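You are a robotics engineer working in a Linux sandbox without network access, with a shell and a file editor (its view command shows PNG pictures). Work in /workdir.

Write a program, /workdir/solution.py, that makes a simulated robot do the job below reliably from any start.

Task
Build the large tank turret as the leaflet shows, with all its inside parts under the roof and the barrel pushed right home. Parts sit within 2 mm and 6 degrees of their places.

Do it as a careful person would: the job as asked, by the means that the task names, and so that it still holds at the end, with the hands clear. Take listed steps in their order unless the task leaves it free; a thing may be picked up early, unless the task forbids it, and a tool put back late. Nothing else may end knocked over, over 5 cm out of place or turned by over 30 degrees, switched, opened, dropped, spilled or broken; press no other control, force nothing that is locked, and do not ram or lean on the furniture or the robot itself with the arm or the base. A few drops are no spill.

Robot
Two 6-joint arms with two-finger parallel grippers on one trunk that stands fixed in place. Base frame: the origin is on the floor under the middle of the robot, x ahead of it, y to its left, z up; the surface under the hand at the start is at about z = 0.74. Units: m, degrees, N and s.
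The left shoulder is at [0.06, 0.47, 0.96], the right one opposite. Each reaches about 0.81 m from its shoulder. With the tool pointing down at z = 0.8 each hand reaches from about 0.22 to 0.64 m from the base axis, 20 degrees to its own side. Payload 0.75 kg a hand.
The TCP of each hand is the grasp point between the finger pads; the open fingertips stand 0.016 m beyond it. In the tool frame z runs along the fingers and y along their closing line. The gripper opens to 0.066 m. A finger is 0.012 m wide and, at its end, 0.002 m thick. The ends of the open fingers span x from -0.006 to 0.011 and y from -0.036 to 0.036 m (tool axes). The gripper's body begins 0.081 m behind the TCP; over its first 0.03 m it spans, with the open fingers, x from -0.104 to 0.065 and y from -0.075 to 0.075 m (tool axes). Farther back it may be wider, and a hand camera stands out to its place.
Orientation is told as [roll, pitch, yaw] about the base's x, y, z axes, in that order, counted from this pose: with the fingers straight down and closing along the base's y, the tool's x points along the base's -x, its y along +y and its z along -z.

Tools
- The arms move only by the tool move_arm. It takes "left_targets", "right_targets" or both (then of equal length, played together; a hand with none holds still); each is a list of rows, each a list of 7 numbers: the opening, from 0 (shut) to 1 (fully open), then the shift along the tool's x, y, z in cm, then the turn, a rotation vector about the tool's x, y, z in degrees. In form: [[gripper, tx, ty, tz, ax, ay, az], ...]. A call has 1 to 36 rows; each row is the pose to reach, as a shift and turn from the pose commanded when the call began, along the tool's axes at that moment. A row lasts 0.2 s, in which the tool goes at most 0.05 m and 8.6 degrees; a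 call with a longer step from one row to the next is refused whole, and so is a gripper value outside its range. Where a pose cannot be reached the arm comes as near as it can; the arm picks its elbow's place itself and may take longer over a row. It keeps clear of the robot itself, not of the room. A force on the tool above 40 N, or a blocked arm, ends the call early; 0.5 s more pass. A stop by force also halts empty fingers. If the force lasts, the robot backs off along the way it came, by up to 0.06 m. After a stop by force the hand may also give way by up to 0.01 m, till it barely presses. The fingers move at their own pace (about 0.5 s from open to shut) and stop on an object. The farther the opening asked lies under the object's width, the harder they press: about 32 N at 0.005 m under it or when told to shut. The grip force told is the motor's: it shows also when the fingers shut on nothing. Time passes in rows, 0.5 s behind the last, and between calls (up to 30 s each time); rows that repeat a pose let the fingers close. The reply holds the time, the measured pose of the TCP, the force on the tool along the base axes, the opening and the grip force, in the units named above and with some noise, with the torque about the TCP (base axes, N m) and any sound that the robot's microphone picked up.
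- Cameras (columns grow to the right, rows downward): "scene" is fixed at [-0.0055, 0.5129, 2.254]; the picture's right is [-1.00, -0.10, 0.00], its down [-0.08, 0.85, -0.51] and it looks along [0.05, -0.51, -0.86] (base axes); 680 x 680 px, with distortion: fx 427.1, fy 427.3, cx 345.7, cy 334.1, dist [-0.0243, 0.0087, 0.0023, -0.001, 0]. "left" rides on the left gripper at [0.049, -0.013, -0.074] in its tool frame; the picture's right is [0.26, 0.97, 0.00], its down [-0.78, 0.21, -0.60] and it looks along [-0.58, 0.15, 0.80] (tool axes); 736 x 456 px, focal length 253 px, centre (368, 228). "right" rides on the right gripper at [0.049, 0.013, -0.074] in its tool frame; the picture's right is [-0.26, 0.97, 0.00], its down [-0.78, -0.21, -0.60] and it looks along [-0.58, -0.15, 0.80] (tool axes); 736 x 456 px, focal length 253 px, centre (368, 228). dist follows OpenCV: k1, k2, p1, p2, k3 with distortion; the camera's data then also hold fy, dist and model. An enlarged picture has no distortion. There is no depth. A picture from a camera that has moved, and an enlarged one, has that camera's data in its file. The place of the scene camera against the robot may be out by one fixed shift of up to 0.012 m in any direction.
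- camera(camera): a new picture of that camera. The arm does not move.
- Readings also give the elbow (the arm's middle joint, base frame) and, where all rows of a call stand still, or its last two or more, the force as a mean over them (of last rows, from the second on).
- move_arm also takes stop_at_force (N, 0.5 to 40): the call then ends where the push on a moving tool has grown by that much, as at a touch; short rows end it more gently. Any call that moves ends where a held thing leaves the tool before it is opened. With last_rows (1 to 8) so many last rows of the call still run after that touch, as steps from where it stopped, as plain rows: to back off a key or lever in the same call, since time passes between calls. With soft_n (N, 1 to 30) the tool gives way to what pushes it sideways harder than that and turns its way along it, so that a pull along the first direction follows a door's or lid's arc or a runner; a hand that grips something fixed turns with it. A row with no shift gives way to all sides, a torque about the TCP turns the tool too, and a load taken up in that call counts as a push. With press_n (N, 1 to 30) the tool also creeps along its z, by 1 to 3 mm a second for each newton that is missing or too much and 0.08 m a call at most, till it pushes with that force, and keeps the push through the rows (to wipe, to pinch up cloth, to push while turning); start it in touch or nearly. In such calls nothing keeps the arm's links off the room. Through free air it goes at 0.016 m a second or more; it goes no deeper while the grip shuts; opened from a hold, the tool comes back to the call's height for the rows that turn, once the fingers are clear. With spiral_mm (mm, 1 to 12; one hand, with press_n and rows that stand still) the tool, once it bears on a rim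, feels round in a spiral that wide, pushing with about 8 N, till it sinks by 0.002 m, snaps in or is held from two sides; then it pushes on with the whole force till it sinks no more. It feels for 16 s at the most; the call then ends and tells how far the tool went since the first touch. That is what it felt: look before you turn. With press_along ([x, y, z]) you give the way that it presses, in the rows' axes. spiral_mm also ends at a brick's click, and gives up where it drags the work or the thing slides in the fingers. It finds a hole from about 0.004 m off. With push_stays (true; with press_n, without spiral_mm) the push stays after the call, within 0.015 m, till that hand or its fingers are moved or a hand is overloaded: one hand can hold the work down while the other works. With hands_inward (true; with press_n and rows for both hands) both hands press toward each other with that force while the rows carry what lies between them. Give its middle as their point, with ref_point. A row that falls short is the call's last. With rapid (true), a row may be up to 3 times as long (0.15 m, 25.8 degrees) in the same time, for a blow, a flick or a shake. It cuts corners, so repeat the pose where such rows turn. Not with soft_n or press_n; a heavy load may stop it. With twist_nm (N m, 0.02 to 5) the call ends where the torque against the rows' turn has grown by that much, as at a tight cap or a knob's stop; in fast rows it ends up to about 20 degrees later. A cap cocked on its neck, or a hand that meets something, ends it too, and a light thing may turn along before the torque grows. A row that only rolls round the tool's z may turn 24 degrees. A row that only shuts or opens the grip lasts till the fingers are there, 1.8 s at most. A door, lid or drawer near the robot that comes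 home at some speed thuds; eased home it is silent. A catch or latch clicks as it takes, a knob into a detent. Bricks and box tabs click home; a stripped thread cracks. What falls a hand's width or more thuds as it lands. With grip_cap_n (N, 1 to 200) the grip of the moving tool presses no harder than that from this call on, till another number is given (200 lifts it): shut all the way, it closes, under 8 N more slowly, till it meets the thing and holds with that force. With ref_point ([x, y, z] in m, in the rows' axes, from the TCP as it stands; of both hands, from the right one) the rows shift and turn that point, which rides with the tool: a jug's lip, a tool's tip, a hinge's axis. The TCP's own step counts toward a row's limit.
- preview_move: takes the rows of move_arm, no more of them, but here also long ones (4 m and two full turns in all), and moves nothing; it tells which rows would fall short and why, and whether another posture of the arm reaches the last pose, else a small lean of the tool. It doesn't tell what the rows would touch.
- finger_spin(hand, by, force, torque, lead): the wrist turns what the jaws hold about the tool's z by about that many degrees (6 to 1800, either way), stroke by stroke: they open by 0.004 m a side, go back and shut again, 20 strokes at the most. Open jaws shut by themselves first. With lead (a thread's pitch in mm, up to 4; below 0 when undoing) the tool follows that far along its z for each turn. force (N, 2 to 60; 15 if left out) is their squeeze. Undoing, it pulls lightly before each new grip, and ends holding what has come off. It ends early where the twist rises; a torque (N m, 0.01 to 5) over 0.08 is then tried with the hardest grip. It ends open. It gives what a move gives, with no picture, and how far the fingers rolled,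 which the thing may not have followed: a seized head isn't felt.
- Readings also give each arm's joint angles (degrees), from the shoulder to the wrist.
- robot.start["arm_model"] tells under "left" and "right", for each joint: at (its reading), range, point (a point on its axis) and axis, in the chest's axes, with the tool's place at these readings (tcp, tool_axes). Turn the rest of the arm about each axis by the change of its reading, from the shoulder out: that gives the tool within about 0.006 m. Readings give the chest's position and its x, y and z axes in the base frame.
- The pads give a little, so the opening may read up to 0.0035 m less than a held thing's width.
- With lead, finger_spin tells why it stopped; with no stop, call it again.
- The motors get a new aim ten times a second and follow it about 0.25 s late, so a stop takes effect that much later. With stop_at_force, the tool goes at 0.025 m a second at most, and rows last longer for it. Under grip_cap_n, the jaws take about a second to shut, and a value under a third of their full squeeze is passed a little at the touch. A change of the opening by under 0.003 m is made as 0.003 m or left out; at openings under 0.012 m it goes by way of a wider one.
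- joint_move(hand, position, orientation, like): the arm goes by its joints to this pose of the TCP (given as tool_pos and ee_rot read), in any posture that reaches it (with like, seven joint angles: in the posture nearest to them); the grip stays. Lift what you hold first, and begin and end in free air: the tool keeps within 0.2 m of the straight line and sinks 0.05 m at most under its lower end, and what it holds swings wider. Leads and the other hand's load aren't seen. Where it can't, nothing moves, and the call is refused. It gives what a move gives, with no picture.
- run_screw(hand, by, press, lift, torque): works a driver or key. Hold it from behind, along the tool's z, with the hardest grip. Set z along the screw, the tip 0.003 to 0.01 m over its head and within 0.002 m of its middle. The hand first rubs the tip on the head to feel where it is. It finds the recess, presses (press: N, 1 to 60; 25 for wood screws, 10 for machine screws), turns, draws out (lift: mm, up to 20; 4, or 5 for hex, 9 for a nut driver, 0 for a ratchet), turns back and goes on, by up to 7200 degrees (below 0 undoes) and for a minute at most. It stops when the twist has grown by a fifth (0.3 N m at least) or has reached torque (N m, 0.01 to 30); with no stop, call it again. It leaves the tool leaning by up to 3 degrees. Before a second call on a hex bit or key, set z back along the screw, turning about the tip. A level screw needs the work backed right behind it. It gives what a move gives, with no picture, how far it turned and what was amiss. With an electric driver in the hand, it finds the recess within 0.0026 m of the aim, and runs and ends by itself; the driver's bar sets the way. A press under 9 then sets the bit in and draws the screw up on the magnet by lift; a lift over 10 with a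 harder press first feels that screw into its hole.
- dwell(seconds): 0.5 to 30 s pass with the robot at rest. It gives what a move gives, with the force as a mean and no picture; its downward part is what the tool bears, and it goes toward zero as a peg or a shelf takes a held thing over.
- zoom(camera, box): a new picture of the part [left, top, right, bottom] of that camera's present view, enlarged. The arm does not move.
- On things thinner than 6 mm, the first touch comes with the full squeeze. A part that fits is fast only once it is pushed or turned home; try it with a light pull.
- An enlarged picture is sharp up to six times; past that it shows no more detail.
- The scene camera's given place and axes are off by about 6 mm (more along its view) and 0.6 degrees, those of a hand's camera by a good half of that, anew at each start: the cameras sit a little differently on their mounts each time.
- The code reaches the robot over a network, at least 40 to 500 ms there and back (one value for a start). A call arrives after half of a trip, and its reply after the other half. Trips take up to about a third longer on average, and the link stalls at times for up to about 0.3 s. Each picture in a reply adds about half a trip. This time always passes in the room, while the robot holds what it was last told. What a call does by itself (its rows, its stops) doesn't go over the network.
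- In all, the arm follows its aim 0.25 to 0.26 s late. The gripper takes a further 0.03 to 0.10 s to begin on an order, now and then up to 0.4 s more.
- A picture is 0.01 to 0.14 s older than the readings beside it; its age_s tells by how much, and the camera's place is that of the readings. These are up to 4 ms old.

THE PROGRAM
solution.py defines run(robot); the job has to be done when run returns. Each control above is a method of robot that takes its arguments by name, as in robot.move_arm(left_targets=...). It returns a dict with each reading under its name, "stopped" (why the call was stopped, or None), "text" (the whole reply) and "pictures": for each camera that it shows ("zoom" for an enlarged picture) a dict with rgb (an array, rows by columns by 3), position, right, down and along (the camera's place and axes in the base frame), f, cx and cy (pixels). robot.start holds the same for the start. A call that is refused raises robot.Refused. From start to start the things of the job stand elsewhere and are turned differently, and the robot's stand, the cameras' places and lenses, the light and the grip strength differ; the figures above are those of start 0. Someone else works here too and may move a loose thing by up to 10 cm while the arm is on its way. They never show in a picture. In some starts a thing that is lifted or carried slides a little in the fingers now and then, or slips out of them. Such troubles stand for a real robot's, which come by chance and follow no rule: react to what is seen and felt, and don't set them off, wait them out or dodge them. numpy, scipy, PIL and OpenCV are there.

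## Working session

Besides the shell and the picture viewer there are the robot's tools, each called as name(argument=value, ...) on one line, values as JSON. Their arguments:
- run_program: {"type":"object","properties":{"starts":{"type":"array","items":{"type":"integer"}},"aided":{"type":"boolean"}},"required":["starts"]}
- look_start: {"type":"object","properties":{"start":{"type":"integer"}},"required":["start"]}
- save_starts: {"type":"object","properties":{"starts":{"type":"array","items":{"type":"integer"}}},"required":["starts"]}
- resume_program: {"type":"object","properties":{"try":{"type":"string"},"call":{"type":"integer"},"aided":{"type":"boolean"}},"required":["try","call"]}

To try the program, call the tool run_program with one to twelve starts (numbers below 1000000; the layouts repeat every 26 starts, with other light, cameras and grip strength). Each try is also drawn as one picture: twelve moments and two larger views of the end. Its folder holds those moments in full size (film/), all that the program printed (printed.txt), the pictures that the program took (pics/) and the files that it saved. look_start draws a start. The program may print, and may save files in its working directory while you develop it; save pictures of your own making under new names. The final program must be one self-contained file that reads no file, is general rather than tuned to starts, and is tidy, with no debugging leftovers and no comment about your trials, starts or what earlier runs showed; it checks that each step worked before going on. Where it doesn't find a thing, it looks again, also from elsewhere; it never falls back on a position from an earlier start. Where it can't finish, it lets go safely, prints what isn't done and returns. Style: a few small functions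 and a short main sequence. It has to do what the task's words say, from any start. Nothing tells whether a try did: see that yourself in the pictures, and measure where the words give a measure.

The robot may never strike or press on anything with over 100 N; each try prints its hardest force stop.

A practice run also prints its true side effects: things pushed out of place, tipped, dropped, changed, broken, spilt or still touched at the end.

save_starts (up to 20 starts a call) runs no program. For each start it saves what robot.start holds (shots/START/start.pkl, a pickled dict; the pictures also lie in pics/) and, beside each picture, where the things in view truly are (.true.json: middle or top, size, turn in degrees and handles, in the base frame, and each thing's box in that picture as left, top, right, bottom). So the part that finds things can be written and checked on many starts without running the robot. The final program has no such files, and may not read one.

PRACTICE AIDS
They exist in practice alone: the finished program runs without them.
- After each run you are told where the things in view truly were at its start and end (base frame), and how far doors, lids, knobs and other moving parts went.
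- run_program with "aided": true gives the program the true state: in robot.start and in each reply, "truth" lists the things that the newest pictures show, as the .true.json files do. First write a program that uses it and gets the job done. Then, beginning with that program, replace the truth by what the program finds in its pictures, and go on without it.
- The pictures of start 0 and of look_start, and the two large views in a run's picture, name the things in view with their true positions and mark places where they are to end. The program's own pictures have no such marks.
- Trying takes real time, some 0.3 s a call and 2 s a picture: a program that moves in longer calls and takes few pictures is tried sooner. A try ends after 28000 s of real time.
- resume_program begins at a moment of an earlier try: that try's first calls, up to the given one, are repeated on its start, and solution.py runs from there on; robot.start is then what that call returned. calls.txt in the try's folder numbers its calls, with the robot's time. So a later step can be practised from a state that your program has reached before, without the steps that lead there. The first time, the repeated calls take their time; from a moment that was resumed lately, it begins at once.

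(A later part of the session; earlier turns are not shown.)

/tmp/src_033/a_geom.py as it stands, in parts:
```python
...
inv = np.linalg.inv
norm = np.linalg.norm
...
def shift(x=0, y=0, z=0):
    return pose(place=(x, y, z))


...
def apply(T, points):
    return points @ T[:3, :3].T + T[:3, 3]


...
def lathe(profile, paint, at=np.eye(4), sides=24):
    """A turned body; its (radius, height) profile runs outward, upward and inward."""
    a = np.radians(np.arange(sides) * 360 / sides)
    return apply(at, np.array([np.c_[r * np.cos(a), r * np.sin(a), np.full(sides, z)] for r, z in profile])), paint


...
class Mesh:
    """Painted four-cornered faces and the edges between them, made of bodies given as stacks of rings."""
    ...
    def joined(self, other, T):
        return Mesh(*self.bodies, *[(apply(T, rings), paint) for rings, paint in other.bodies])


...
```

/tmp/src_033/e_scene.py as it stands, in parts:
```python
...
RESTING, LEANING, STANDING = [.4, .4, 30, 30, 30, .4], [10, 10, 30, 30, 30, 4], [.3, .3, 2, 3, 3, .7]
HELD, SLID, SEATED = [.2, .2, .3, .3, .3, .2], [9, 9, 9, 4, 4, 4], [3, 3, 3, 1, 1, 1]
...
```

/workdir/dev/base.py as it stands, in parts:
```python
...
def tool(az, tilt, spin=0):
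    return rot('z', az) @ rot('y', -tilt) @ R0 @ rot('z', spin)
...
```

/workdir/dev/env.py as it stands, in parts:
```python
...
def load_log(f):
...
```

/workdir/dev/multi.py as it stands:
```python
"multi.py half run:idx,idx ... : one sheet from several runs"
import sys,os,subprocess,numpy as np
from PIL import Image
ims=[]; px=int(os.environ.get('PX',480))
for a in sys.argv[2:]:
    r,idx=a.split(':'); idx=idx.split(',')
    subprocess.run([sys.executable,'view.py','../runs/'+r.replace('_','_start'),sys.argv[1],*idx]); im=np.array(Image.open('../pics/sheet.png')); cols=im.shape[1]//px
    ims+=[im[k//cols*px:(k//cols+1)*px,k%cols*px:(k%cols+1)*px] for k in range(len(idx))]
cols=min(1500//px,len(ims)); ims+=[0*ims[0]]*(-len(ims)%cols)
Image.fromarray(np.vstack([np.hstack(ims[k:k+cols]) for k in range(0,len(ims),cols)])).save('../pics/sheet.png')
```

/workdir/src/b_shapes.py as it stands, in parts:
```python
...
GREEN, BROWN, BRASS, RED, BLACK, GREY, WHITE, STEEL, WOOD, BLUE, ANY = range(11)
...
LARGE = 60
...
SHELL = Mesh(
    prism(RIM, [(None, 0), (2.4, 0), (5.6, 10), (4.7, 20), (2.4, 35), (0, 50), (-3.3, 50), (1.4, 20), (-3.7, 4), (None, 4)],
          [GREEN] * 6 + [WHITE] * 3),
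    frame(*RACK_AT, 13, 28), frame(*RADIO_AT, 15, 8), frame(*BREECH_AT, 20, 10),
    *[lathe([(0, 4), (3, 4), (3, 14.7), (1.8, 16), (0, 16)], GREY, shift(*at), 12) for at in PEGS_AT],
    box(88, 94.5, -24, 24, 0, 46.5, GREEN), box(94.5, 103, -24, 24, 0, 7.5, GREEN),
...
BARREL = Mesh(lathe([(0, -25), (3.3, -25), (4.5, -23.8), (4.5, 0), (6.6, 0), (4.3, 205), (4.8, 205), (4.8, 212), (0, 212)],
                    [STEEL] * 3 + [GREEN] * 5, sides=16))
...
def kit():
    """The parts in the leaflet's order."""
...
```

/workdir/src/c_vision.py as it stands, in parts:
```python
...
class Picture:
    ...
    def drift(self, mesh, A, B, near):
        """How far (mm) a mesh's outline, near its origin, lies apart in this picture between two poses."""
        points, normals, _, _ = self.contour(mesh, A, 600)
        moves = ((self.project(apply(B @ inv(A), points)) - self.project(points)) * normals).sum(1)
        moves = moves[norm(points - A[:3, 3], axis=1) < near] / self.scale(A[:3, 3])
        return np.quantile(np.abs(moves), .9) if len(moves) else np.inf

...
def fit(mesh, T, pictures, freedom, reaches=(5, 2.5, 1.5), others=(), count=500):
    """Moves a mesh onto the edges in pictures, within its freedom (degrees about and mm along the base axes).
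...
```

run_program(starts=[14,15,16,17,18,20,23,24,12,3,22,5], aided=true)

```text
start 14: the program ran to its end; ended at 1515 s after 693 calls; force stops 0; side effects: none; picture: runs/034_start14/film.png
truly, at the start (base frame, m): model breech middle [0.44, 0.36, 0.766], turned 130.0 degrees; model radio middle [0.532, 0.207, 0.761], turned -149.0 degrees; stowage rack middle [0.432, 0.216, 0.763], turned 52.0 degrees; round turret seat middle [0.348, 0.378, 0.761], turned 48.0 degrees; round turret seat middle [0.434, -0.1, 0.761], turned -55.0 degrees; turret roof middle [0.575, 0.334, 0.76], turned -4.0 degrees; turret cupola middle [0.492, -0.224, 0.759], turned 28.0 degrees; wide cupola hatch middle [0.489, -0.336, 0.758], turned -73.0 degrees; small roof hatch middle [0.362, -0.285, 0.757], turned 140.0 degrees; turret mantlet middle [0.532, -0.111, 0.763], turned 177.0 degrees; model barrel middle [0.351, -0.108, 0.754], turned -65.0 degrees; turret project board middle [0.485, 0.0, 0.752], turned -90.0 degrees; large turret shell middle [0.54, 0.049, 0.773], turned -90.0 degrees
truly, at the end (base frame, m): turret roof middle [0.396, 0.218, 0.804], turned -112.0 degrees; turret cupola middle [0.421, 0.21, 0.81], turned 128.0 degrees; wide cupola hatch middle [0.421, 0.21, 0.825], turned -158.0 degrees; small roof hatch middle [0.368, 0.223, 0.808], turned -112.0 degrees; turret mantlet middle [0.354, 0.116, 0.775], turned -112.0 degrees; model barrel middle [0.312, 0.015, 0.769], turned -112.0 degrees; large turret shell middle [0.394, 0.214, 0.773], turned -112.0 degrees
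small hatch: the small hatch does not go in
[] 118

start 15: the program ran to its end; ended at 1241 s after 600 calls; force stops 0; side effects: none; picture: runs/034_start15/film.png
truly, at the start (base frame, m): model breech middle [0.444, 0.327, 0.766], turned 114.0 degrees; model radio middle [0.543, 0.166, 0.761], turned 156.0 degrees; stowage rack middle [0.447, 0.196, 0.763], turned 131.0 degrees; round turret seat middle [0.634, 0.144, 0.761], turned 42.0 degrees; round turret seat middle [0.591, -0.243, 0.761], turned 33.0 degrees; turret roof middle [0.666, 0.28, 0.76], turned 11.0 degrees; turret cupola middle [0.479, -0.326, 0.759], turned 81.0 degrees; wide cupola hatch middle [0.525, -0.424, 0.758], turned 154.0 degrees; small roof hatch middle [0.389, -0.419, 0.757], turned -76.0 degrees; turret mantlet middle [0.427, 0.04, 0.763], turned 121.0 degrees; model barrel middle [0.423, -0.213, 0.764], turned -90.0 degrees; turret project board middle [0.535, -0.05, 0.752], turned -90.0 degrees; large turret shell middle [0.59, -0.001, 0.773], turned -90.0 degrees
truly, at the end (base frame, m): turret roof middle [0.44, 0.191, 0.804], turned -120.0 degrees; turret cupola middle [0.464, 0.179, 0.81], turned 120.0 degrees; wide cupola hatch middle [0.463, 0.179, 0.825], turned 140.0 degrees; small roof hatch middle [0.413, 0.199, 0.808], turned -119.0 degrees; turret mantlet middle [0.385, 0.095, 0.775], turned -120.0 degrees; model barrel middle [0.33, 0.001, 0.769], turned -120.0 degrees; large turret shell middle [0.438, 0.186, 0.773], turned -120.0 degrees
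[] 115

start 16: the program ran to its end; ended at 1697 s after 677 calls; force stops 0; side effects: none; picture: runs/034_start16/film.png
truly, at the start (base frame, m): model breech middle [0.381, 0.104, 0.766], turned 172.0 degrees; model radio middle [0.477, 0.215, 0.761], turned 101.0 degrees; stowage rack middle [0.476, -0.009, 0.763], turned -35.0 degrees; round turret seat middle [0.37, 0.178, 0.753], turned -80.0 degrees; round turret seat middle [0.491, 0.274, 0.761], turned -87.0 degrees; turret roof middle [0.661, 0.294, 0.76], turned -36.0 degrees; turret cupola middle [0.583, -0.361, 0.759], turned -38.0 degrees; wide cupola hatch middle [0.5, -0.459, 0.755], turned 121.0 degrees; small roof hatch middle [0.409, -0.414, 0.757], turned 57.0 degrees; turret mantlet middle [0.617, -0.24, 0.763], turned 81.0 degrees; model barrel middle [0.389, -0.095, 0.754], turned -100.0 degrees; turret project board middle [0.535, -0.05, 0.752], turned -90.0 degrees; large turret shell middle [0.59, -0.001, 0.773], turned -90.0 degrees
truly, at the end (base frame, m): turret roof middle [0.443, 0.211, 0.804], turned -121.0 degrees; turret cupola middle [0.467, 0.198, 0.81], turned -128.0 degrees; wide cupola hatch middle [0.466, 0.198, 0.825], turned 67.0 degrees; small roof hatch middle [0.416, 0.22, 0.808], turned 60.0 degrees; turret mantlet middle [0.386, 0.116, 0.775], turned -121.0 degrees; model barrel middle [0.33, 0.023, 0.769], turned -121.0 degrees; large turret shell middle [0.441, 0.207, 0.773], turned -121.0 degrees
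[] 114

start 17: the program ran to its end; ended at 1551 s after 671 calls; force stops 0; side effects: none; picture: runs/034_start17/film.png
truly, at the start (base frame, m): model breech middle [0.365, 0.144, 0.766], turned -111.0 degrees; model radio middle [0.41, 0.374, 0.761], turned 3.0 degrees; stowage rack middle [0.365, 0.059, 0.763], turned 77.0 degrees; round turret seat middle [0.326, 0.0, 0.753], turned 11.0 degrees; round turret seat middle [0.357, 0.381, 0.761], turned 0.0 degrees; turret roof middle [0.573, 0.305, 0.76], turned -78.0 degrees; turret cupola middle [0.532, -0.315, 0.759], turned -25.0 degrees; wide cupola hatch middle [0.424, -0.438, 0.75], turned 14.0 degrees; small roof hatch middle [0.325, -0.258, 0.754], turned -58.0 degrees; turret mantlet middle [0.483, -0.098, 0.763], turned 155.0 degrees; model barrel middle [0.373, -0.163, 0.764], turned -90.0 degrees; turret project board middle [0.485, 0.0, 0.752], turned -90.0 degrees; large turret shell middle [0.54, 0.049, 0.773], turned -90.0 degrees
truly, at the end (base frame, m): turret roof middle [0.392, 0.225, 0.804], turned -109.0 degrees; turret cupola middle [0.417, 0.218, 0.81], turned 133.0 degrees; wide cupola hatch middle [0.417, 0.218, 0.825], turned 108.0 degrees; small roof hatch middle [0.364, 0.228, 0.808], turned 71.0 degrees; turret mantlet middle [0.356, 0.12, 0.775], turned -109.0 degrees; model barrel middle [0.32, 0.017, 0.768], turned -109.0 degrees; large turret shell middle [0.39, 0.22, 0.773], turned -109.0 degrees
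roof: the left arm was stopped: stopped in row 5 (left hand): the held thing left the tool; the commanded pose is now the measured one
not found: roof
small hatch: the fingers did not close on the small hatch
small hatch: the fingers did not close on the small hatch
[] 133

start 18: the program ran to its end; ended at 1456 s after 637 calls; force stops 0; side effects: none; picture: runs/034_start18/film.png
truly, at the start (base frame, m): model breech middle [0.461, 0.392, 0.766], turned -120.0 degrees; model radio middle [0.324, 0.294, 0.758], turned -42.0 degrees; stowage rack middle [0.447, 0.219, 0.763], turned 155.0 degrees; round turret seat middle [0.322, 0.014, 0.753], turned 116.0 degrees; turret roof middle [0.599, 0.311, 0.76], turned 172.0 degrees; turret cupola middle [0.534, -0.29, 0.759], turned -17.0 degrees; wide cupola hatch middle [0.462, -0.345, 0.758], turned -127.0 degrees; small roof hatch middle [0.355, -0.414, 0.75], turned -63.0 degrees; turret mantlet middle [0.423, 0.024, 0.763], turned -64.0 degrees; model barrel middle [0.39, -0.186, 0.754], turned -38.0 degrees; turret project board middle [0.485, 0.0, 0.752], turned -90.0 degrees; large turret shell middle [0.54, 0.049, 0.773], turned -90.0 degrees
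truly, at the end (base frame, m): turret roof middle [0.394, 0.22, 0.804], turned -109.0 degrees; turret cupola middle [0.419, 0.214, 0.81], turned 8.0 degrees; wide cupola hatch middle [0.419, 0.214, 0.825], turned -35.0 degrees; small roof hatch middle [0.366, 0.223, 0.808], turned 72.0 degrees; turret mantlet middle [0.359, 0.116, 0.775], turned -109.0 degrees; model barrel middle [0.323, 0.012, 0.768], turned -109.0 degrees; large turret shell middle [0.393, 0.215, 0.773], turned -109.0 degrees
[] 116

start 20: the program ran to its end; ended at 1449 s after 636 calls; force stops 0; side effects: none; picture: runs/034_start20/film.png
truly, at the start (base frame, m): model breech middle [0.344, 0.175, 0.766], turned -3.0 degrees; model radio middle [0.32, 0.311, 0.758], turned 29.0 degrees; stowage rack middle [0.428, -0.025, 0.763], turned -123.0 degrees; round turret seat middle [0.414, 0.328, 0.761], turned -7.0 degrees; round turret seat middle [0.58, -0.159, 0.761], turned -95.0 degrees; turret roof middle [0.564, 0.296, 0.76], turned 65.0 degrees; turret cupola middle [0.455, -0.368, 0.759], turned -55.0 degrees; wide cupola hatch middle [0.539, -0.326, 0.758], turned 74.0 degrees; small roof hatch middle [0.327, -0.218, 0.754], turned -105.0 degrees; turret mantlet middle [0.446, -0.153, 0.763], turned -88.0 degrees; model barrel middle [0.373, -0.213, 0.764], turned -90.0 degrees; turret project board middle [0.485, -0.05, 0.752], turned -90.0 degrees; large turret shell middle [0.54, -0.001, 0.773], turned -90.0 degrees
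truly, at the end (base frame, m): turret roof middle [0.395, 0.219, 0.804], turned -108.0 degrees; turret cupola middle [0.421, 0.213, 0.81], turned 10.0 degrees; wide cupola hatch middle [0.42, 0.213, 0.825], turned 40.0 degrees; small roof hatch middle [0.367, 0.222, 0.808], turned 72.0 degrees; turret mantlet middle [0.361, 0.114, 0.775], turned -109.0 degrees; model barrel middle [0.326, 0.011, 0.768], turned -109.0 degrees; large turret shell middle [0.394, 0.214, 0.773], turned -109.0 degrees
[] 119

start 23: the program ran to its end; ended at 1523 s after 653 calls; force stops 0; side effects: none; picture: runs/034_start23/film.png
truly, at the start (base frame, m): model breech middle [0.36, 0.285, 0.766], turned 87.0 degrees; model radio middle [0.32, 0.15, 0.757], turned -5.0 degrees; stowage rack middle [0.347, 0.07, 0.763], turned 0.0 degrees; round turret seat middle [0.577, -0.177, 0.761], turned -37.0 degrees; round turret seat middle [0.441, -0.007, 0.761], turned -10.0 degrees; turret roof middle [0.51, 0.272, 0.76], turned -69.0 degrees; turret cupola middle [0.551, -0.307, 0.759], turned -146.0 degrees; wide cupola hatch middle [0.469, -0.445, 0.758], turned -77.0 degrees; small roof hatch middle [0.327, -0.364, 0.754], turned 46.0 degrees; turret mantlet middle [0.428, -0.071, 0.763], turned 101.0 degrees; model barrel middle [0.373, -0.213, 0.764], turned -90.0 degrees; turret project board middle [0.485, -0.05, 0.752], turned -90.0 degrees; large turret shell middle [0.54, -0.001, 0.773], turned -90.0 degrees
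truly, at the end (base frame, m): turret roof middle [0.396, 0.145, 0.804], turned -109.0 degrees; turret cupola middle [0.422, 0.138, 0.81], turned 131.0 degrees; wide cupola hatch middle [0.421, 0.138, 0.825], turned -144.0 degrees; small roof hatch middle [0.368, 0.148, 0.808], turned -106.0 degrees; turret mantlet middle [0.361, 0.04, 0.775], turned -109.0 degrees; model barrel middle [0.325, -0.063, 0.769], turned -109.0 degrees; large turret shell middle [0.395, 0.14, 0.773], turned -109.0 degrees
[] 114

start 24: the program ran to its end; ended at 1339 s after 623 calls; force stops 0; side effects: none; picture: runs/034_start24/film.png
truly, at the start (base frame, m): model breech middle [0.312, 0.155, 0.758], turned 93.0 degrees; model radio middle [0.375, 0.161, 0.761], turned -19.0 degrees; stowage rack middle [0.425, 0.27, 0.763], turned -154.0 degrees; round turret seat middle [0.535, -0.087, 0.761], turned -109.0 degrees; round turret seat middle [0.418, 0.373, 0.761], turned -70.0 degrees; turret roof middle [0.552, 0.255, 0.76], turned 2.0 degrees; turret cupola middle [0.458, -0.418, 0.755], turned 178.0 degrees; wide cupola hatch middle [0.472, -0.283, 0.758], turned -178.0 degrees; small roof hatch middle [0.344, -0.384, 0.757], turned 126.0 degrees; turret mantlet middle [0.535, -0.218, 0.763], turned 170.0 degrees; model barrel middle [0.373, -0.163, 0.764], turned -90.0 degrees; turret project board middle [0.485, 0.0, 0.752], turned -90.0 degrees; large turret shell middle [0.54, 0.049, 0.773], turned -90.0 degrees
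truly, at the end (base frame, m): turret roof middle [0.392, 0.214, 0.804], turned -99.0 degrees; turret cupola middle [0.419, 0.211, 0.81], turned -99.0 degrees; wide cupola hatch middle [0.419, 0.211, 0.825], turned -107.0 degrees; small roof hatch middle [0.364, 0.212, 0.808], turned -99.0 degrees; turret mantlet middle [0.375, 0.105, 0.775], turned -99.0 degrees; model barrel middle [0.358, -0.003, 0.768], turned -99.0 degrees; large turret shell middle [0.391, 0.209, 0.773], turned -99.0 degrees
[] 126

start 12: the program ran to its end; ended at 1384 s after 672 calls; force stops 0; side effects: none; picture: runs/034_start12/film.png
truly, at the start (base frame, m): model breech middle [0.393, 0.375, 0.766], turned 104.0 degrees; model radio middle [0.421, 0.059, 0.761], turned -41.0 degrees; stowage rack middle [0.643, 0.201, 0.763], turned -162.0 degrees; round turret seat middle [0.405, 0.204, 0.761], turned -166.0 degrees; round turret seat middle [0.401, 0.112, 0.761], turned -18.0 degrees; turret roof middle [0.604, 0.378, 0.76], turned -109.0 degrees; turret cupola middle [0.559, -0.364, 0.759], turned 157.0 degrees; wide cupola hatch middle [0.598, -0.25, 0.758], turned 51.0 degrees; small roof hatch middle [0.378, -0.27, 0.755], turned -86.0 degrees; turret mantlet middle [0.607, -0.107, 0.763], turned 60.0 degrees; model barrel middle [0.423, -0.163, 0.764], turned -90.0 degrees; turret project board middle [0.535, 0.0, 0.752], turned -90.0 degrees; large turret shell middle [0.59, 0.049, 0.773], turned -90.0 degrees
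truly, at the end (base frame, m): turret roof middle [0.452, 0.216, 0.804], turned -118.0 degrees; turret cupola middle [0.477, 0.205, 0.81], turned -178.0 degrees; wide cupola hatch middle [0.477, 0.205, 0.825], turned 58.0 degrees; small roof hatch middle [0.425, 0.224, 0.808], turned 62.0 degrees; turret mantlet middle [0.4, 0.119, 0.775], turned -118.0 degrees; model barrel middle [0.349, 0.022, 0.768], turned -118.0 degrees; large turret shell middle [0.449, 0.212, 0.773], turned -118.0 degrees
[] 115

start 3: the program ran to its end; ended at 1560 s after 657 calls; force stops 0; side effects: none; picture: runs/034_start3/film.png
truly, at the start (base frame, m): model breech middle [0.441, 0.353, 0.766], turned -99.0 degrees; model radio middle [0.631, 0.194, 0.761], turned 58.0 degrees; stowage rack middle [0.327, 0.108, 0.761], turned -73.0 degrees; round turret seat middle [0.441, 0.091, 0.761], turned -50.0 degrees; round turret seat middle [0.435, 0.047, 0.761], turned -13.0 degrees; turret roof middle [0.566, 0.35, 0.76], turned -116.0 degrees; turret cupola middle [0.517, -0.288, 0.759], turned 120.0 degrees; wide cupola hatch middle [0.512, -0.358, 0.758], turned 96.0 degrees; small roof hatch middle [0.536, -0.172, 0.757], turned -116.0 degrees; turret mantlet middle [0.577, -0.111, 0.763], turned 11.0 degrees; model barrel middle [0.349, -0.062, 0.754], turned 72.0 degrees; turret project board middle [0.485, 0.0, 0.752], turned -90.0 degrees; large turret shell middle [0.54, 0.049, 0.773], turned -90.0 degrees
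truly, at the end (base frame, m): turret roof middle [0.391, 0.217, 0.804], turned -110.0 degrees; turret cupola middle [0.416, 0.209, 0.81], turned -170.0 degrees; wide cupola hatch middle [0.416, 0.209, 0.825], turned -150.0 degrees; small roof hatch middle [0.363, 0.22, 0.808], turned 71.0 degrees; turret mantlet middle [0.355, 0.113, 0.775], turned -110.0 degrees; model barrel middle [0.318, 0.01, 0.769], turned -110.0 degrees; large turret shell middle [0.39, 0.212, 0.773], turned -110.0 degrees
seat: the seat is no longer where it was
not found: seat
[] 118

start 22: the program ran to its end; ended at 1929 s after 820 calls; force stops 0; side effects: none; picture: runs/034_start22/film.png
truly, at the start (base frame, m): model breech middle [0.686, 0.232, 0.751], turned 69.0 degrees; model radio middle [0.336, 0.296, 0.761], turned -9.0 degrees; stowage rack middle [0.448, 0.146, 0.763], turned -131.0 degrees; round turret seat middle [0.448, -0.109, 0.761], turned -89.0 degrees; round turret seat middle [0.325, 0.12, 0.753], turned -165.0 degrees; turret roof middle [0.478, 0.329, 0.76], turned 52.0 degrees; turret cupola middle [0.519, -0.362, 0.759], turned 48.0 degrees; wide cupola hatch middle [0.491, -0.272, 0.758], turned -167.0 degrees; small roof hatch middle [0.581, -0.166, 0.757], turned 13.0 degrees; turret mantlet middle [0.499, -0.174, 0.763], turned 37.0 degrees; model barrel middle [0.396, -0.161, 0.754], turned -92.0 degrees; turret project board middle [0.485, -0.05, 0.752], turned -90.0 degrees; large turret shell middle [0.54, -0.001, 0.773], turned -90.0 degrees
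truly, at the end (base frame, m): turret roof middle [0.387, 0.148, 0.804], turned -110.0 degrees; turret cupola middle [0.519, -0.362, 0.759], turned 48.0 degrees; wide cupola hatch middle [0.491, -0.272, 0.758], turned -167.0 degrees; small roof hatch middle [0.581, -0.166, 0.757], turned 13.0 degrees; turret mantlet middle [0.35, 0.044, 0.775], turned -110.0 degrees; model barrel middle [0.396, -0.16, 0.754], turned -92.0 degrees; large turret shell middle [0.385, 0.143, 0.773], turned -110.0 degrees
breech: the breech does not come to lie well
roof: the roof is not in its place
roof: the turret is no longer where it was
not found: shell
not found: shell
not found: shell
not found: shell
not found: shell
gave up on the roof
['roof', 'small hatch', 'cupola', 'wide hatch', 'barrel'] 183

start 5: the program ran to its end; ended at 1505 s after 668 calls; force stops 0; side effects: none; picture: runs/034_start5/film.png
truly, at the start (base frame, m): model breech middle [0.352, 0.376, 0.766], turned -109.0 degrees; model radio middle [0.445, 0.271, 0.761], turned 24.0 degrees; stowage rack middle [0.304, 0.187, 0.753], turned 8.0 degrees; round turret seat middle [0.427, 0.499, 0.756], turned 106.0 degrees; round turret seat middle [0.387, 0.098, 0.761], turned 105.0 degrees; turret roof middle [0.554, 0.422, 0.76], turned -118.0 degrees; turret cupola middle [0.51, -0.317, 0.759], turned 172.0 degrees; wide cupola hatch middle [0.527, -0.213, 0.758], turned -158.0 degrees; small roof hatch middle [0.325, -0.229, 0.754], turned 31.0 degrees; turret mantlet middle [0.556, -0.052, 0.763], turned 121.0 degrees; model barrel middle [0.403, -0.143, 0.754], turned -171.0 degrees; large turret shell middle [0.54, 0.099, 0.773], turned -90.0 degrees; turret project board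 middle [0.485, 0.05, 0.752], turned -90.0 degrees
truly, at the end (base frame, m): turret roof middle [0.426, 0.219, 0.804], turned -110.0 degrees; turret cupola middle [0.451, 0.211, 0.81], turned -168.0 degrees; wide cupola hatch middle [0.451, 0.211, 0.825], turned -165.0 degrees; small roof hatch middle [0.398, 0.223, 0.808], turned -110.0 degrees; turret mantlet middle [0.389, 0.115, 0.775], turned -110.0 degrees; model barrel middle [0.351, 0.013, 0.768], turned -110.0 degrees; large turret shell middle [0.424, 0.214, 0.773], turned -110.0 degrees; duster middle [0.581, -0.612, 0.756], its own corners [[0.523, -0.676, 0.741], [0.483, -0.604, 0.743], [0.667, -0.594, 0.741], [0.647, -0.681, 0.741]], 27% lying open
[] 116
```

```bash
cd /workdir/dev; python3 events.py ../runs/034_start* | sed 's/@[0-9]*:/:/; s/  */ /g' | tr -d '\n' | sed 's/034_start/\n/g' | cut -c1-900; echo; python3 judge.py ../runs/034_start*
```

```text
12: site7 P(seat) P(seat) P(shell) sight#33[11.3mm 6deg s0.29] rack: P Pww I0.5 check#42[1.2mm 0deg s0.27] radio: Pw I0.5  seat: Pw I-0.1  seat: Pw I-0.3  breech: P I-0.0  mantlet: P P pick#66[4.4mm 0deg s0.79]w I0.2  roof: P I0.4 watch#76[2mm s0.25] watch#77[5mm s0.29] small hatch: P pick#78[5.2mm 3deg s0.68] sight#79[1.2mm 8deg s0.63] P pick#81[4.6mm 1deg s0.64] watch#83[4mm s0.62] I0.9  cupola: P P pick#89[4.5mm 0deg s0.56]ww I1.0  wide hatch: P P pick#97[4.0mm 0deg s0.75]ww I0.9  barrel: P watch#104[4mm s0.42] watch#105[5mm s0.47] sight#105[6.3mm 0deg s0.51] watch#106[5mm s0.40] watch#107[5mm s0.49] 21/-0 19/-0 14/-0 11/-0 8/0 1/0 -0/1 -0/3 -0/7 -1/10 watch#108[6mm s0.39] check#108[2.2mm 0deg s0.31] watch#109[5mm s0.48]
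14: search#25(rack>rack 0.23) site3 P(rack) P(rack) pick#29[3.6mm 90deg s0.55] P(rack) P(shell) sight#34[6.4mm 3deg s0.41] sight#35[4.8mm 5deg s0.50] rack: P I0.1  radio: Pw I-0.4  seat: P I-1.0  seat: Pw I-0.2  breech: Pww I0.2  mantlet: P Pw I-0.0  roof: P I0.4 watch#74[2mm s0.27] check#75[1.8mm 0deg s0.41] small hatch: P P pick#79[5.7mm 1deg s0.72]www I4.1 ww I3.7 www I3.2 wwww I3.1 wwww I2.8 www I2.7 !!#87 the small hatch does not go in!! Pw I0.5  cupola: P sight#94[0.1mm 13deg s0.56] P I0.3  wide hatch: P Pwww I1.4  barrel: P 23/0 18/0 15/0 11/0 7/0 1/0 -0/0 -0/4 0/7 -0/11
15: site6 P(rack) P(mantlet) P(shell) rack: P watch#37[3mm s0.50] I0.2  radio: Pw I0.4  seat: Pw I-0.1  seat: P P I-0.9  breech: Pwwwww I1.3  mantlet: P I0.6  roof: P I0.7  small hatch: P P I0.2  cupola: P P I-0.2  wide hatch: P P I-0.7  barrel: P 22/0 17/0 14/0 8/0 5/0 1/0 -1/1 -1/5 -0/8 -1/12 check#104[1.0mm 0deg s0.23]
16: site12 P(radio) P(seat) P(seat) P(breech) P(shell) sight#39[6.4mm 6deg s0.54] rack: Pw I-0.2  radio: Pww I0.7  seat: P I0.2  seat: Pww I0.4  breech: P I0.5  mantlet: P Pww I0.1  roof: P I0.9 watch#79[2mm s0.27] check#80[1.8mm 0deg s0.47] small hatch: P Pww I0.9  cupola: P sight#90[0.5mm 18deg s0.44] P I0.0  wide hatch: P Pw I0.7  barrel: P 23/0 17/-0 13/-0 9/-0 6/-0 0/-0 -0/1 -0/5 -0/8 -0/11 watch#111[3mm s0.38] check#111[1.6mm 0deg s0.21]
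17: site3 P(rack) P(breech) P(shell) sight#33[5.2mm 3deg s0.38] sight#34[3.4mm 7deg s0.57] rack: P I-0.3  radio: Pw I-0.0  seat: Pw I-0.1  seat: P I-1.1  breech: Pw I0.0  mantlet: P P I0.1  roof: P !!#69 the left arm was stopped: stopped in row 5 (left hand): the held thing left!! P I0.5 watch#90[3mm s0.35] small hatch: P !!#91 the fingers did not close on the small hatch!! P pick#92[1.3mm 8deg s0.69] !!#92 the fingers did not close on the small hatch!! P pick#93[7.7mm 30deg s0.57] P Pw I0.1  cupola: P P I0.5  wide hatch: P P I0.4  barrel: P sight#119[5.6mm 0deg s0.91] 21/0 18/0 13/0 10/0 6/0 1/0 -1/1 -1/5 -1/7 -1/10 check#124[1.3mm 0deg s0.25]
18: site3 P(rack) P(shell) sight#30[4.8mm 5deg s0.39] sight#31[4.1mm 8deg s0.56] rack: P I-0.4  radio: Pw I0.5  seat: Pw I-1.5  seat: P P I-1.1  breech: P I0.1  mantlet: P P I-0.2  roof: P I0.8  small hatch: P Pw I-0.8  cupola: P sight#83[0.4mm 17deg s0.55] P I0.6  wide hatch: P Pw I-0.4  barrel: P 21/-0 18/-0 14/-0 8/-0 4/-0 -1/-0 -2/-1 -2/4 -2/6 -2/9 -2/12 watch#104[3mm s0.44] check#104[1.5mm 0deg s0.18]
20: search#19(mantlet>mantlet 0.26) site3 P(breech) P(shell) sight#30[7.5mm 2deg s0.27] sight#31[4.6mm 7deg s0.49] rack: P I0.3  radio: Pw I-0.2  seat: P I-0.0  seat: P P I-0.9  breech: Pw I0.2  mantlet: P pick#60[7.4mm 18deg s0.51] P pick#61[4.8mm 8deg s0.60] sight#62[1.2mm 12deg s0.39] Pww I0.1  roof: Pw I-0.0 watch#74[3mm s0.26] small hatch: P P pick#79[5.4mm 0deg s0.72] I-0.0  cupola: P Pww I0.9 check#91[0.8mm 0deg s0.22] wide hatch: P Pw I-0.2  barrel: P 22/-0 17/-0 14/-0 11/-0 4/-0 2/-0 -0/1 -0/3 -0/7 -1/9 check#106[1.2mm 0deg s0.17]
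22: search#25(radio>radio 0.17) site9 P(rack) P(seat) P(shell) sight#34[7.4mm 2deg s0.34] sight#35[4.3mm 3deg s0.39] rack: Pw I-0.4  radio: Pw I-0.3  seat: Pw I-0.5  seat: Pw I-0.1  breech: P sight#57[8.4mm 4deg s0.50] P sight#61[1.8mm 8deg s0.76] P P P P P P P P !!#77 the breech does not come to lie well!! P P P P P Pwwww I1.6 check#93[1.6mm 0deg s0.50] mantlet: P P sight#99[3.6mm 9deg s0.70] I-0.4 check#101[1.9mm 0deg s0.59] roof: Pwwww I1.2 watch#107[1mm s0.22] watch#108[5mm s0.35] check#108[4.4mm 0deg s0.41] !!#108 the roof is not in its place!! watch#109[6mm s0.14] !!#109 the turret is no longer where it was!! search#124(shell>shell 0.02) search#125(shell>shell 0.02) search#126(shell>shell 0.02) search#127(shell>shell 0.06) search#142(shell>shell 0.02) search#143(shell>shell 0.02) search#144(shell>shell 0.02) search#145(shell>shell 0.02) search#160(shell>shell 0.06) search#161(shell
23: site9 P(rack) P(radio) P(shell) sight#33[6.0mm 3deg s0.31] rack: P I0.3  radio: Pwww I1.2 watch#44[4mm s0.52] seat: Pw I-1.0  seat: P Pw I-0.1  breech: P sight#60[4.6mm 4deg s0.66] I-0.2  mantlet: Pwwww I0.9  roof: Pw I0.5 watch#73[3mm s0.29] small hatch: P P pick#77[5.5mm 1deg s0.68]w I0.8  cupola: P Pw I-0.3  wide hatch: P P I0.3  barrel: P watch#103[3mm s0.46] 21/0 19/-0 12/-0 9/-0 5/-0 0/-0 -1/-0 -1/3 -1/6 -2/9 watch#104[4mm s0.44]
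24: site9 P(rack) P(radio) P(breech) P(shell) sight#36[5.6mm 3deg s0.36] sight#37[5.1mm 3deg s0.49] rack: P I-0.7  radio: Pw I0.1  seat: P Pw I-0.1  seat: P I0.1  breech: Pw I0.1  mantlet: P Pw I0.3  roof: P I0.8  small hatch: P P I0.7  cupola: P pick#88[2.1mm 8deg s0.37] sight#89[0.7mm 7deg s0.37] P I0.6  wide hatch: P P I0.5  barrel: P 19/-0 16/-0 12/-0 10/-0 4/-0 2/-0 1/1 1/4 0/6 0/9 watch#110[4mm s0.42] check#110[1.3mm 0deg s0.24]
3: site3 P(rack) P(shell) sight#30[5.2mm 5deg s0.56] sight#31[6.7mm 4deg s0.52] rack: P I0.2  radio: P Pw I0.1  seat: Pw I-1.3  seat: P pick#50[21.6mm 0deg s0.03] !!#50 the seat is no longer where it was!! P I-0.3  breech: P I0.4  mantlet: P pick#76[2.5mm 6deg s0.81] Pwwwwwww I0.1  roof: Pw I0.1 watch#89[1mm s0.29] small hatch: P P I0.2  cupola: P P I0.2  wide hatch: P P I-0.4  barrel: P watch#118[4mm s0.40] watch#119[4mm s0.49] 21/0 18/0 14/-0 10/0 6/0 1/0 2/2 2/6 1/8 1/11 check#120[1.2mm 0deg s0.25]
5: site6 P(radio) P(seat) P(shell) sight#33[5.8mm 3deg s0.36] sight#34[5.3mm 5deg s0.55] rack: P P P I-0.3  radio: P I-0.1  seat: P Pw I0.9  seat: P I-0.7  breech: P I-0.1  mantlet: P P pick#72[4.5mm 1deg s0.83] sight#74[0.9mm 10deg s0.70]ww I0.3  roof: P I0.3 watch#82[2mm s0.30] small hatch: P P pick#86[4.1mm 2deg s0.73] I-0.7  cupola: P Pw I0.1  wide hatch: P P I-0.3  barrel: P 22/0 16/0 12/-0 8/-0 5/-0 -1/-0 -1/1 -0/5 -1/8 -0/11 watch#113[4mm s0.40] check#113[1.4mm 0deg s0.23]

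034_start12 . . . . . . . . . . .
034_start14 . . . . . . . . . . .
034_start15 . . . . . . . . . wide [1 -2 0] y0 t0 .
034_start16 . . . . . . . . cupol [2 0 0] y-7 t0 wide [2 -1 0] y0 t0 .
034_start17 . . . . . . . . . . .
034_start18 . . . . . . . . cupol [0 -2 0] y-3 t0 wide [0 -2 0] y-0 t0 .
034_start20 . . . . . . . . . wide [0 -2 0] y0 t0 .
034_start22 . . . . . . . small [223 318 -51] y-57 t0 cupol [436 272 -50] y-22 t0 wide [361 214 -67] y0 t0 barre [66 57 -15] y-0 t0
034_start23 . . . . . . . . . . .
034_start24 . . . . . . . . . . .
034_start3 . . . . . . . . . . .
034_start5 . . . . . . . . . . .
```

```bash
cd /workdir/dev; PX=490 N=1500 python3 multi.py 115 034_22:107,108 034_12:76,77 034_14:74,75 034_20:104,106 034_18:104
```

```text
(no output)
```

View /workdir/pics/sheet.png

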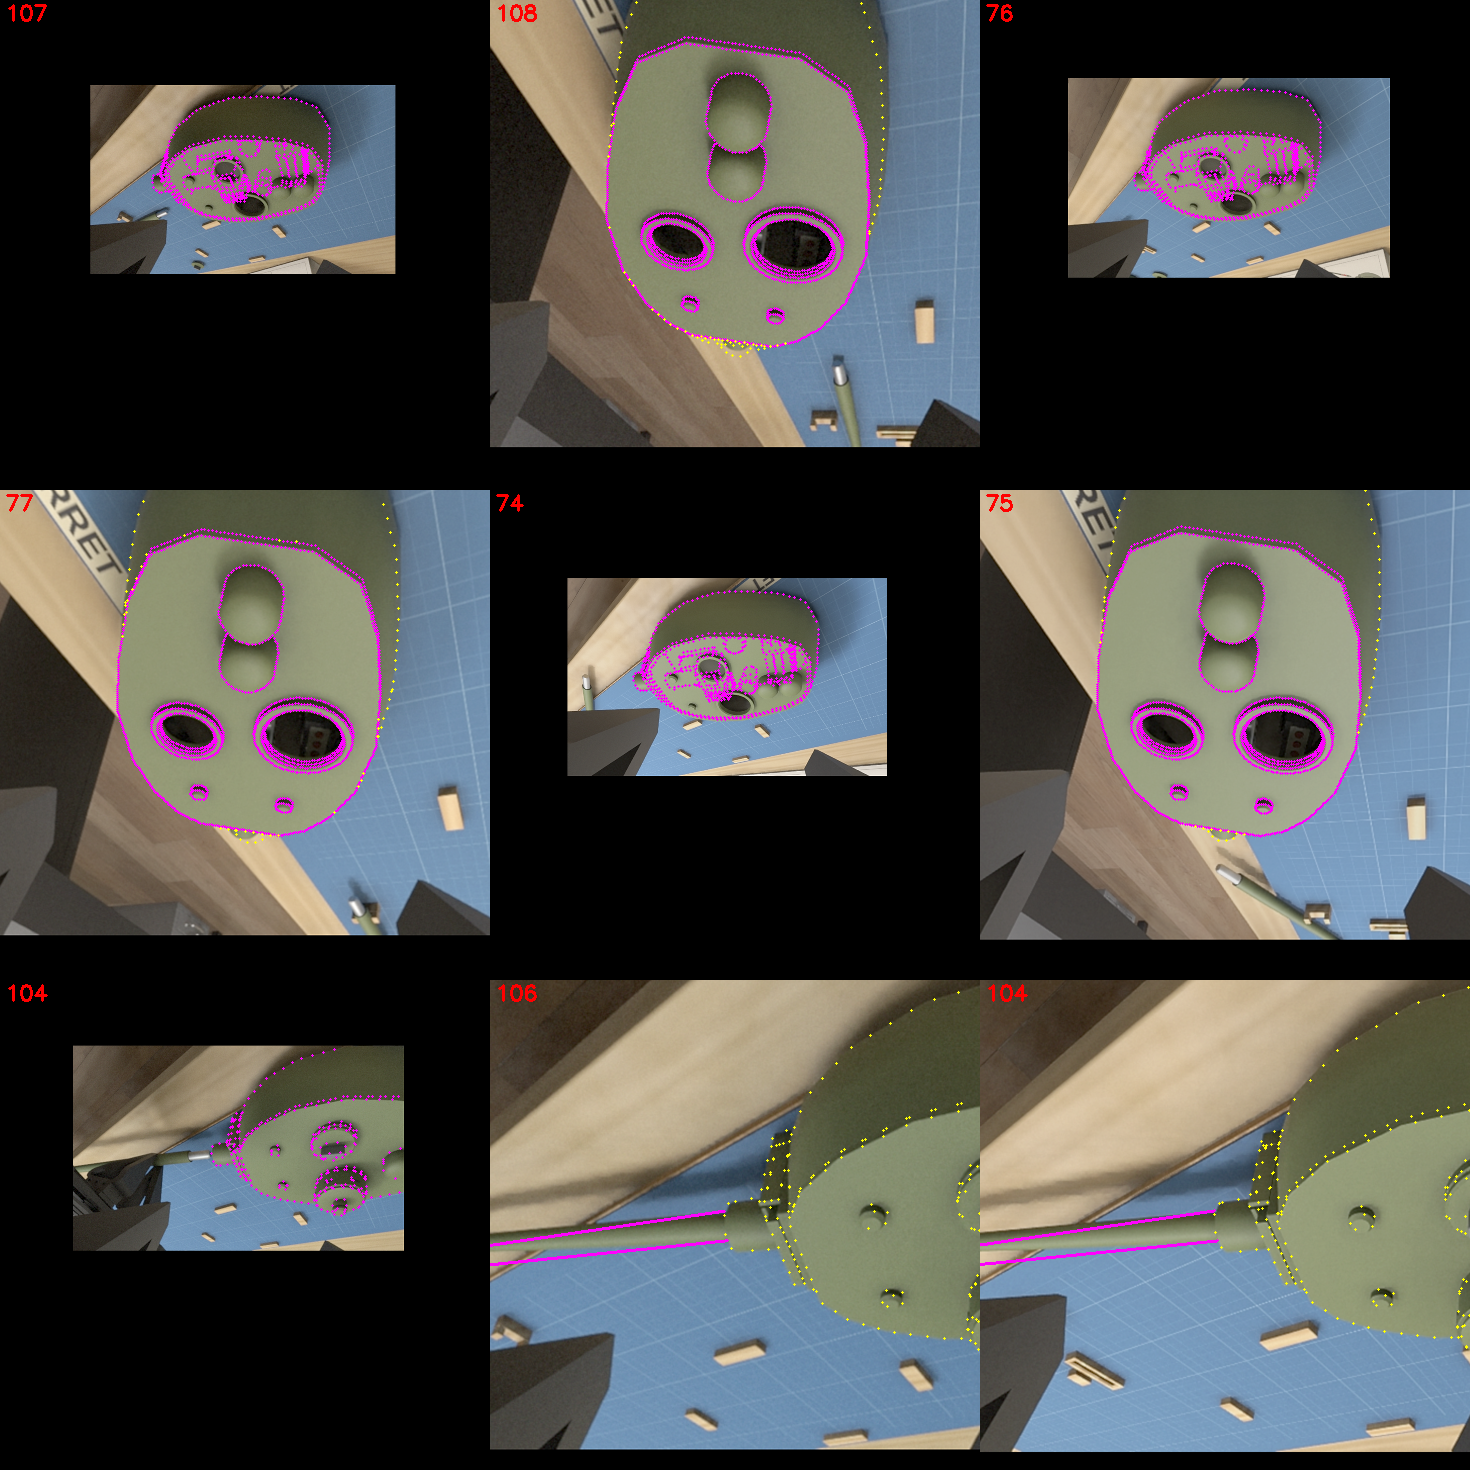

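```bash
cd /workdir/dev; cat > t_check.py <<'E'
"redo the checks of the large parts"
from env import *
K={p.name:p for p in kit()}
STUB = Mesh(lathe([(0, -25), (4.5, -25), (4.5, 0), (6.6, 0), (6, 50)], [STEEL] * 2 + [GREEN] * 2, sides=16))
for f in sys.argv[1:]:
    arms,pics,notes,B=load_log(f); turret=SHELL; out=f[-11:]; part=None; state=0
    for j,(w,k,i) in enumerate(notes):
        if w=='part':
            if part: turret=turret.joined(part.mesh,place)
            part=K[k['part']]; state=0; place=part.places[0]
        if w in('insert','shove'): state=1
        if w=='sight': state=0
        if w=='trouble' and part.name=='roof' and state: break
        if w=='watch': last=k['T']; start=k['was']
        if w=='check': place=inv(last)@k['was']
        if w=='watch' and state and part.mesh.radius>LARGE:
            p=pics[i]; mesh=STUB if part.mesh is BARREL else part.mesh; out+=f' | {part.name[0]}'
            for dz in (0,-4):
                pl=shift(z=dz)@part.places[0]
                J,js=fit(turret.joined(mesh,pl),start,[p],STANDING,(5,2.5,1.2),(),1200)
                W,ws=fit(turret,J,[p],STANDING,(4,2,1.2),[(mesh,J@part.places[0])],1200); goal=W@pl
                T,s=fit(mesh,goal,[p],SEATED,(4,2,1.2),[(turret,W)])
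                out+=f" j{js:.2f} w{ws:.2f} s{s:.2f} d{p.drift(mesh,goal,T,999):.1f} t{np.degrees(np.arccos(T[2,2])):.1f}" if dz==0 else f" (d{p.drift(mesh,goal,T,999):.1f})"
    print(out)
E
python3 t_check.py ../runs/034_start*
```

```text
034_start12 | r j0.36 w0.26 s0.47 d0.4 t0.9 (d4.0) | r j0.44 w0.38 s0.48 d0.7 t0.7 (d1.4) | b j0.40 w0.40 s0.57 d2.1 t92.9 (d3.2) | b j0.49 w0.49 s0.72 d0.8 t90.8 (d0.4)
034_start14 | r j0.36 w0.26 s0.46 d0.4 t0.5 (d4.1) | r j0.39 w0.38 s0.42 d1.8 t0.4 (d1.4) | b j0.40 w0.42 s0.60 d1.8 t92.3 (d3.2)
034_start15 | r j0.38 w0.30 s0.49 d0.6 t0.2 (d4.0) | b j0.41 w0.42 s0.46 d1.8 t91.3 (d2.9)
034_start16 | r j0.36 w0.28 s0.45 d0.3 t0.3 (d2.8) | r j0.43 w0.39 s0.48 d0.5 t0.3 (d1.5) | b j0.39 w0.40 s0.45 d1.8 t91.1 (d2.9)
034_start17 | r j0.40 w0.35 s0.46 d0.3 t0.5 (d3.9) | b j0.42 w0.41 s0.77 d2.1 t91.9 (d3.1)
034_start18 | r j0.40 w0.31 s0.49 d0.5 t0.4 (d4.2) | b j0.40 w0.42 s0.73 d2.4 t92.3 (d3.3)
034_start20 | r j0.36 w0.28 s0.45 d0.7 t0.7 (d4.0) | r j0.41 w0.36 s0.44 d3.2 t0.4 (d1.5) | b j0.37 w0.39 s0.62 d3.1 t93.2 (d2.9) | b j0.47 w0.45 s0.74 d0.6 t91.0 (d0.8)
034_start22 | r j0.31 w0.22 s0.42 d0.6 t0.9 (d2.0) | r j0.39 w0.34 s0.44 d0.9 t0.6 (d1.4)
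034_start23 | r j0.38 w0.30 s0.49 d0.6 t0.1 (d4.2) | b j0.42 w0.46 s0.78 d2.2 t91.6 (d3.0)
034_start24 | r j0.42 w0.32 s0.50 d0.5 t0.3 (d3.4) | b j0.41 w0.41 s0.83 d1.9 t92.2 (d3.2)
/034_start3 | r j0.38 w0.30 s0.46 d0.5 t0.2 (d4.3) | b j0.38 w0.40 s0.73 d1.7 t92.0 (d3.3)
/034_start5 | r j0.37 w0.30 s0.46 d0.8 t0.3 (d4.3) | b j0.35 w0.39 s0.71 d2.2 t92.0 (d3.1)
```

```bash
cd /workdir/dev; cat > t_err.py <<'E'
"t_err.py run from to : errors of the noted fits"
from env import *
arms,pics,notes,B=load_log(sys.argv[1]); K={p.name:p for p in kit()}
for w,k,i in notes:
    if int(sys.argv[2])<=i<=int(sys.argv[3]):
        if w in('pick','sight','check','search'):
            n=k['part']; t=[(np.array(x['centre'])*1000,x['tilt'],x['yaw']) for m,x in pics[i].truth or [] if m==n]
            est=apply(k['T'],K[n].mesh.middle); t.sort(key=lambda x:norm(x[0]-est))
            print(w,i,n,pics[i].arm.side[0],est.round(1),'err',(est-t[0][0]).round(1) if t else '', 'tilt',round(np.degrees(np.arccos(k['T'][2,2])),1),'yaw',round(np.degrees(np.arctan2(k['T'][1,0],k['T'][0,0]))), t and t[0][1:],round(k['score'],2), 'lean',round(np.degrees(np.arccos(-pics[i].tool[2,2]))))
        if w=='gripped': print('   gripped',k['opening'],k['width'],k['miss'][:3,3].round(1))
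        if w=='insert': print('   short',round(k['short'],1))
        if w=='plan': print('   plan',round(k['total'],1))
E
python3 t_err.py ../runs/034_start14 76 90;  python3 t_err.py ../runs/034_start17 91 97; PX=370 python3 multi.py 45 034_14:78,79,80,81,82,88,89,90 034_17:91,92,93,94
```

```text
pick 76 small hatch r [ 369.6 -284.2  757.7] err [7.6 0.8 0.7] tilt 0.1 yaw 141 (0, 140.0) 0.73 lean 8
   gripped 3.8 5.0 [-0.4  0.5  0.2]
sight 77 small hatch r [ 371.6 -283.6  776.7] err [ 7.6  0.4 -0.3] tilt 0.2 yaw 141 (0, 140.0) 0.61 lean 8
sight 78 small hatch r [371.3   0.4 768.1] err [7.3 1.4 6.1] tilt 0.3 yaw 90 (1, 90.0) 0.49 lean 8
   plan 1.2
pick 79 small hatch l [373.9   2.9 757.9] err [7.9 0.9 0.9] tilt 0.2 yaw 89 (0, 90.0) 0.72 lean 7
   gripped 3.8 5.0 [-0.4 -0.1 -0.1]
sight 80 small hatch l [374.6   2.3 777.4] err [7.6 1.3 0.4] tilt 0.1 yaw 90 (0, 89.0) 0.62 lean 8
sight 81 small hatch l [365.6 213.4 827. ] err [5.6 1.4 4. ] tilt 3.4 yaw -112 (1, -111.0) 0.47 lean 8
sight 82 small hatch l [366.8 212.4 818.4] err [5.8 1.4 4.4] tilt 0.1 yaw -111 (3, -110.0) 0.46 lean 7
   short 4.1
sight 83 small hatch l [366.5 213.2 816.1] err [5.5 1.2 4.1] tilt 0.2 yaw -111 (1, -111.0) 0.46 lean 7
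   short 3.7
sight 84 small hatch l [366.  211.6 817.1] err [6.  1.6 4.1] tilt 0.2 yaw -111 (1, -110.0) 0.45 lean 7
   short 3.2
sight 85 small hatch l [366.5 213.8 816.9] err [5.5 0.8 3.9] tilt 0.2 yaw -111 (2, -110.0) 0.46 lean 7
   short 3.1
sight 86 small hatch l [369.  212.6 817.7] err [6.  1.6 2.7] tilt 0.3 yaw -111 (2, -110.0) 0.45 lean 8
   short 2.8
sight 87 small hatch l [366.6 214.6 816.5] err [5.6 1.6 2.5] tilt 0.5 yaw -112 (2, -111.0) 0.47 lean 8
   short 2.7
   plan 1.3
pick 88 small hatch l [374.9   2.2 757.9] err [6.9 1.2 0.9] tilt 0.2 yaw 90 (0, 90.0) 0.73 lean 8
   gripped 3.8 5.0 [ 0.5 -0.2 -0.4]
sight 89 small hatch l [376.1   1.  780.1] err [7.1 2.  0.1] tilt 0.1 yaw 90 (3, 90.0) 0.59 lean 8
sight 90 small hatch l [370.5 213.1 826.4] err [ 6.5  1.1 -0.6] tilt 0.3 yaw -112 (4, -112.0) 0.36 lean 8
pick 91 small hatch r [ 325.6 -258.5  751.3] err [ 1.6 -0.5 -2.7] tilt 27.0 yaw 121 (25, -58.0) 0.69 lean 14
   gripped 32.300000000000004 18.6 [ 1.  -0.  -0.1]
   plan 8.0
pick 92 small hatch r [ 326.8 -258.1  751.9] err [ 0.8 -0.1 -2.1] tilt 30.1 yaw 127 (27, -52.0) 0.69 lean 17
   gripped 26.0 18.6 [-0.7  1.2 -1.9]
   plan 12.9
pick 93 small hatch r [ 319.6 -261.   751.8] err [-0.4 -1.   1.8] tilt 0.5 yaw 128 (4, -54.0) 0.57 lean 29
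   plan 8.8
pick 94 small hatch r [ 319.7 -259.2  750.2] err [-0.3  0.8  0.2] tilt 5.1 yaw 126 (4, -54.0) 0.61 lean 8
   gripped 3.8 5.0 [-0.3 -0.1 -0.5]
sight 95 small hatch r [ 319.7 -259.   770.4] err [-0.3  1.  -0.6] tilt 5.3 yaw 125 (5, -54.0) 0.51 lean 7
sight 96 small hatch r [363.    0.5 769. ] err [-1.   0.5 -1. ] tilt 0.3 yaw 68 (1, -112.0) 0.67 lean 8
   plan 2.5
pick 97 small hatch l [363.3   2.4 758.2] err [-1.7  2.4  1.2] tilt 0.1 yaw 68 (0, -112.0) 0.77 lean 8
   gripped 3.8 5.0 [-0.1 -0.2 -1. ]
```

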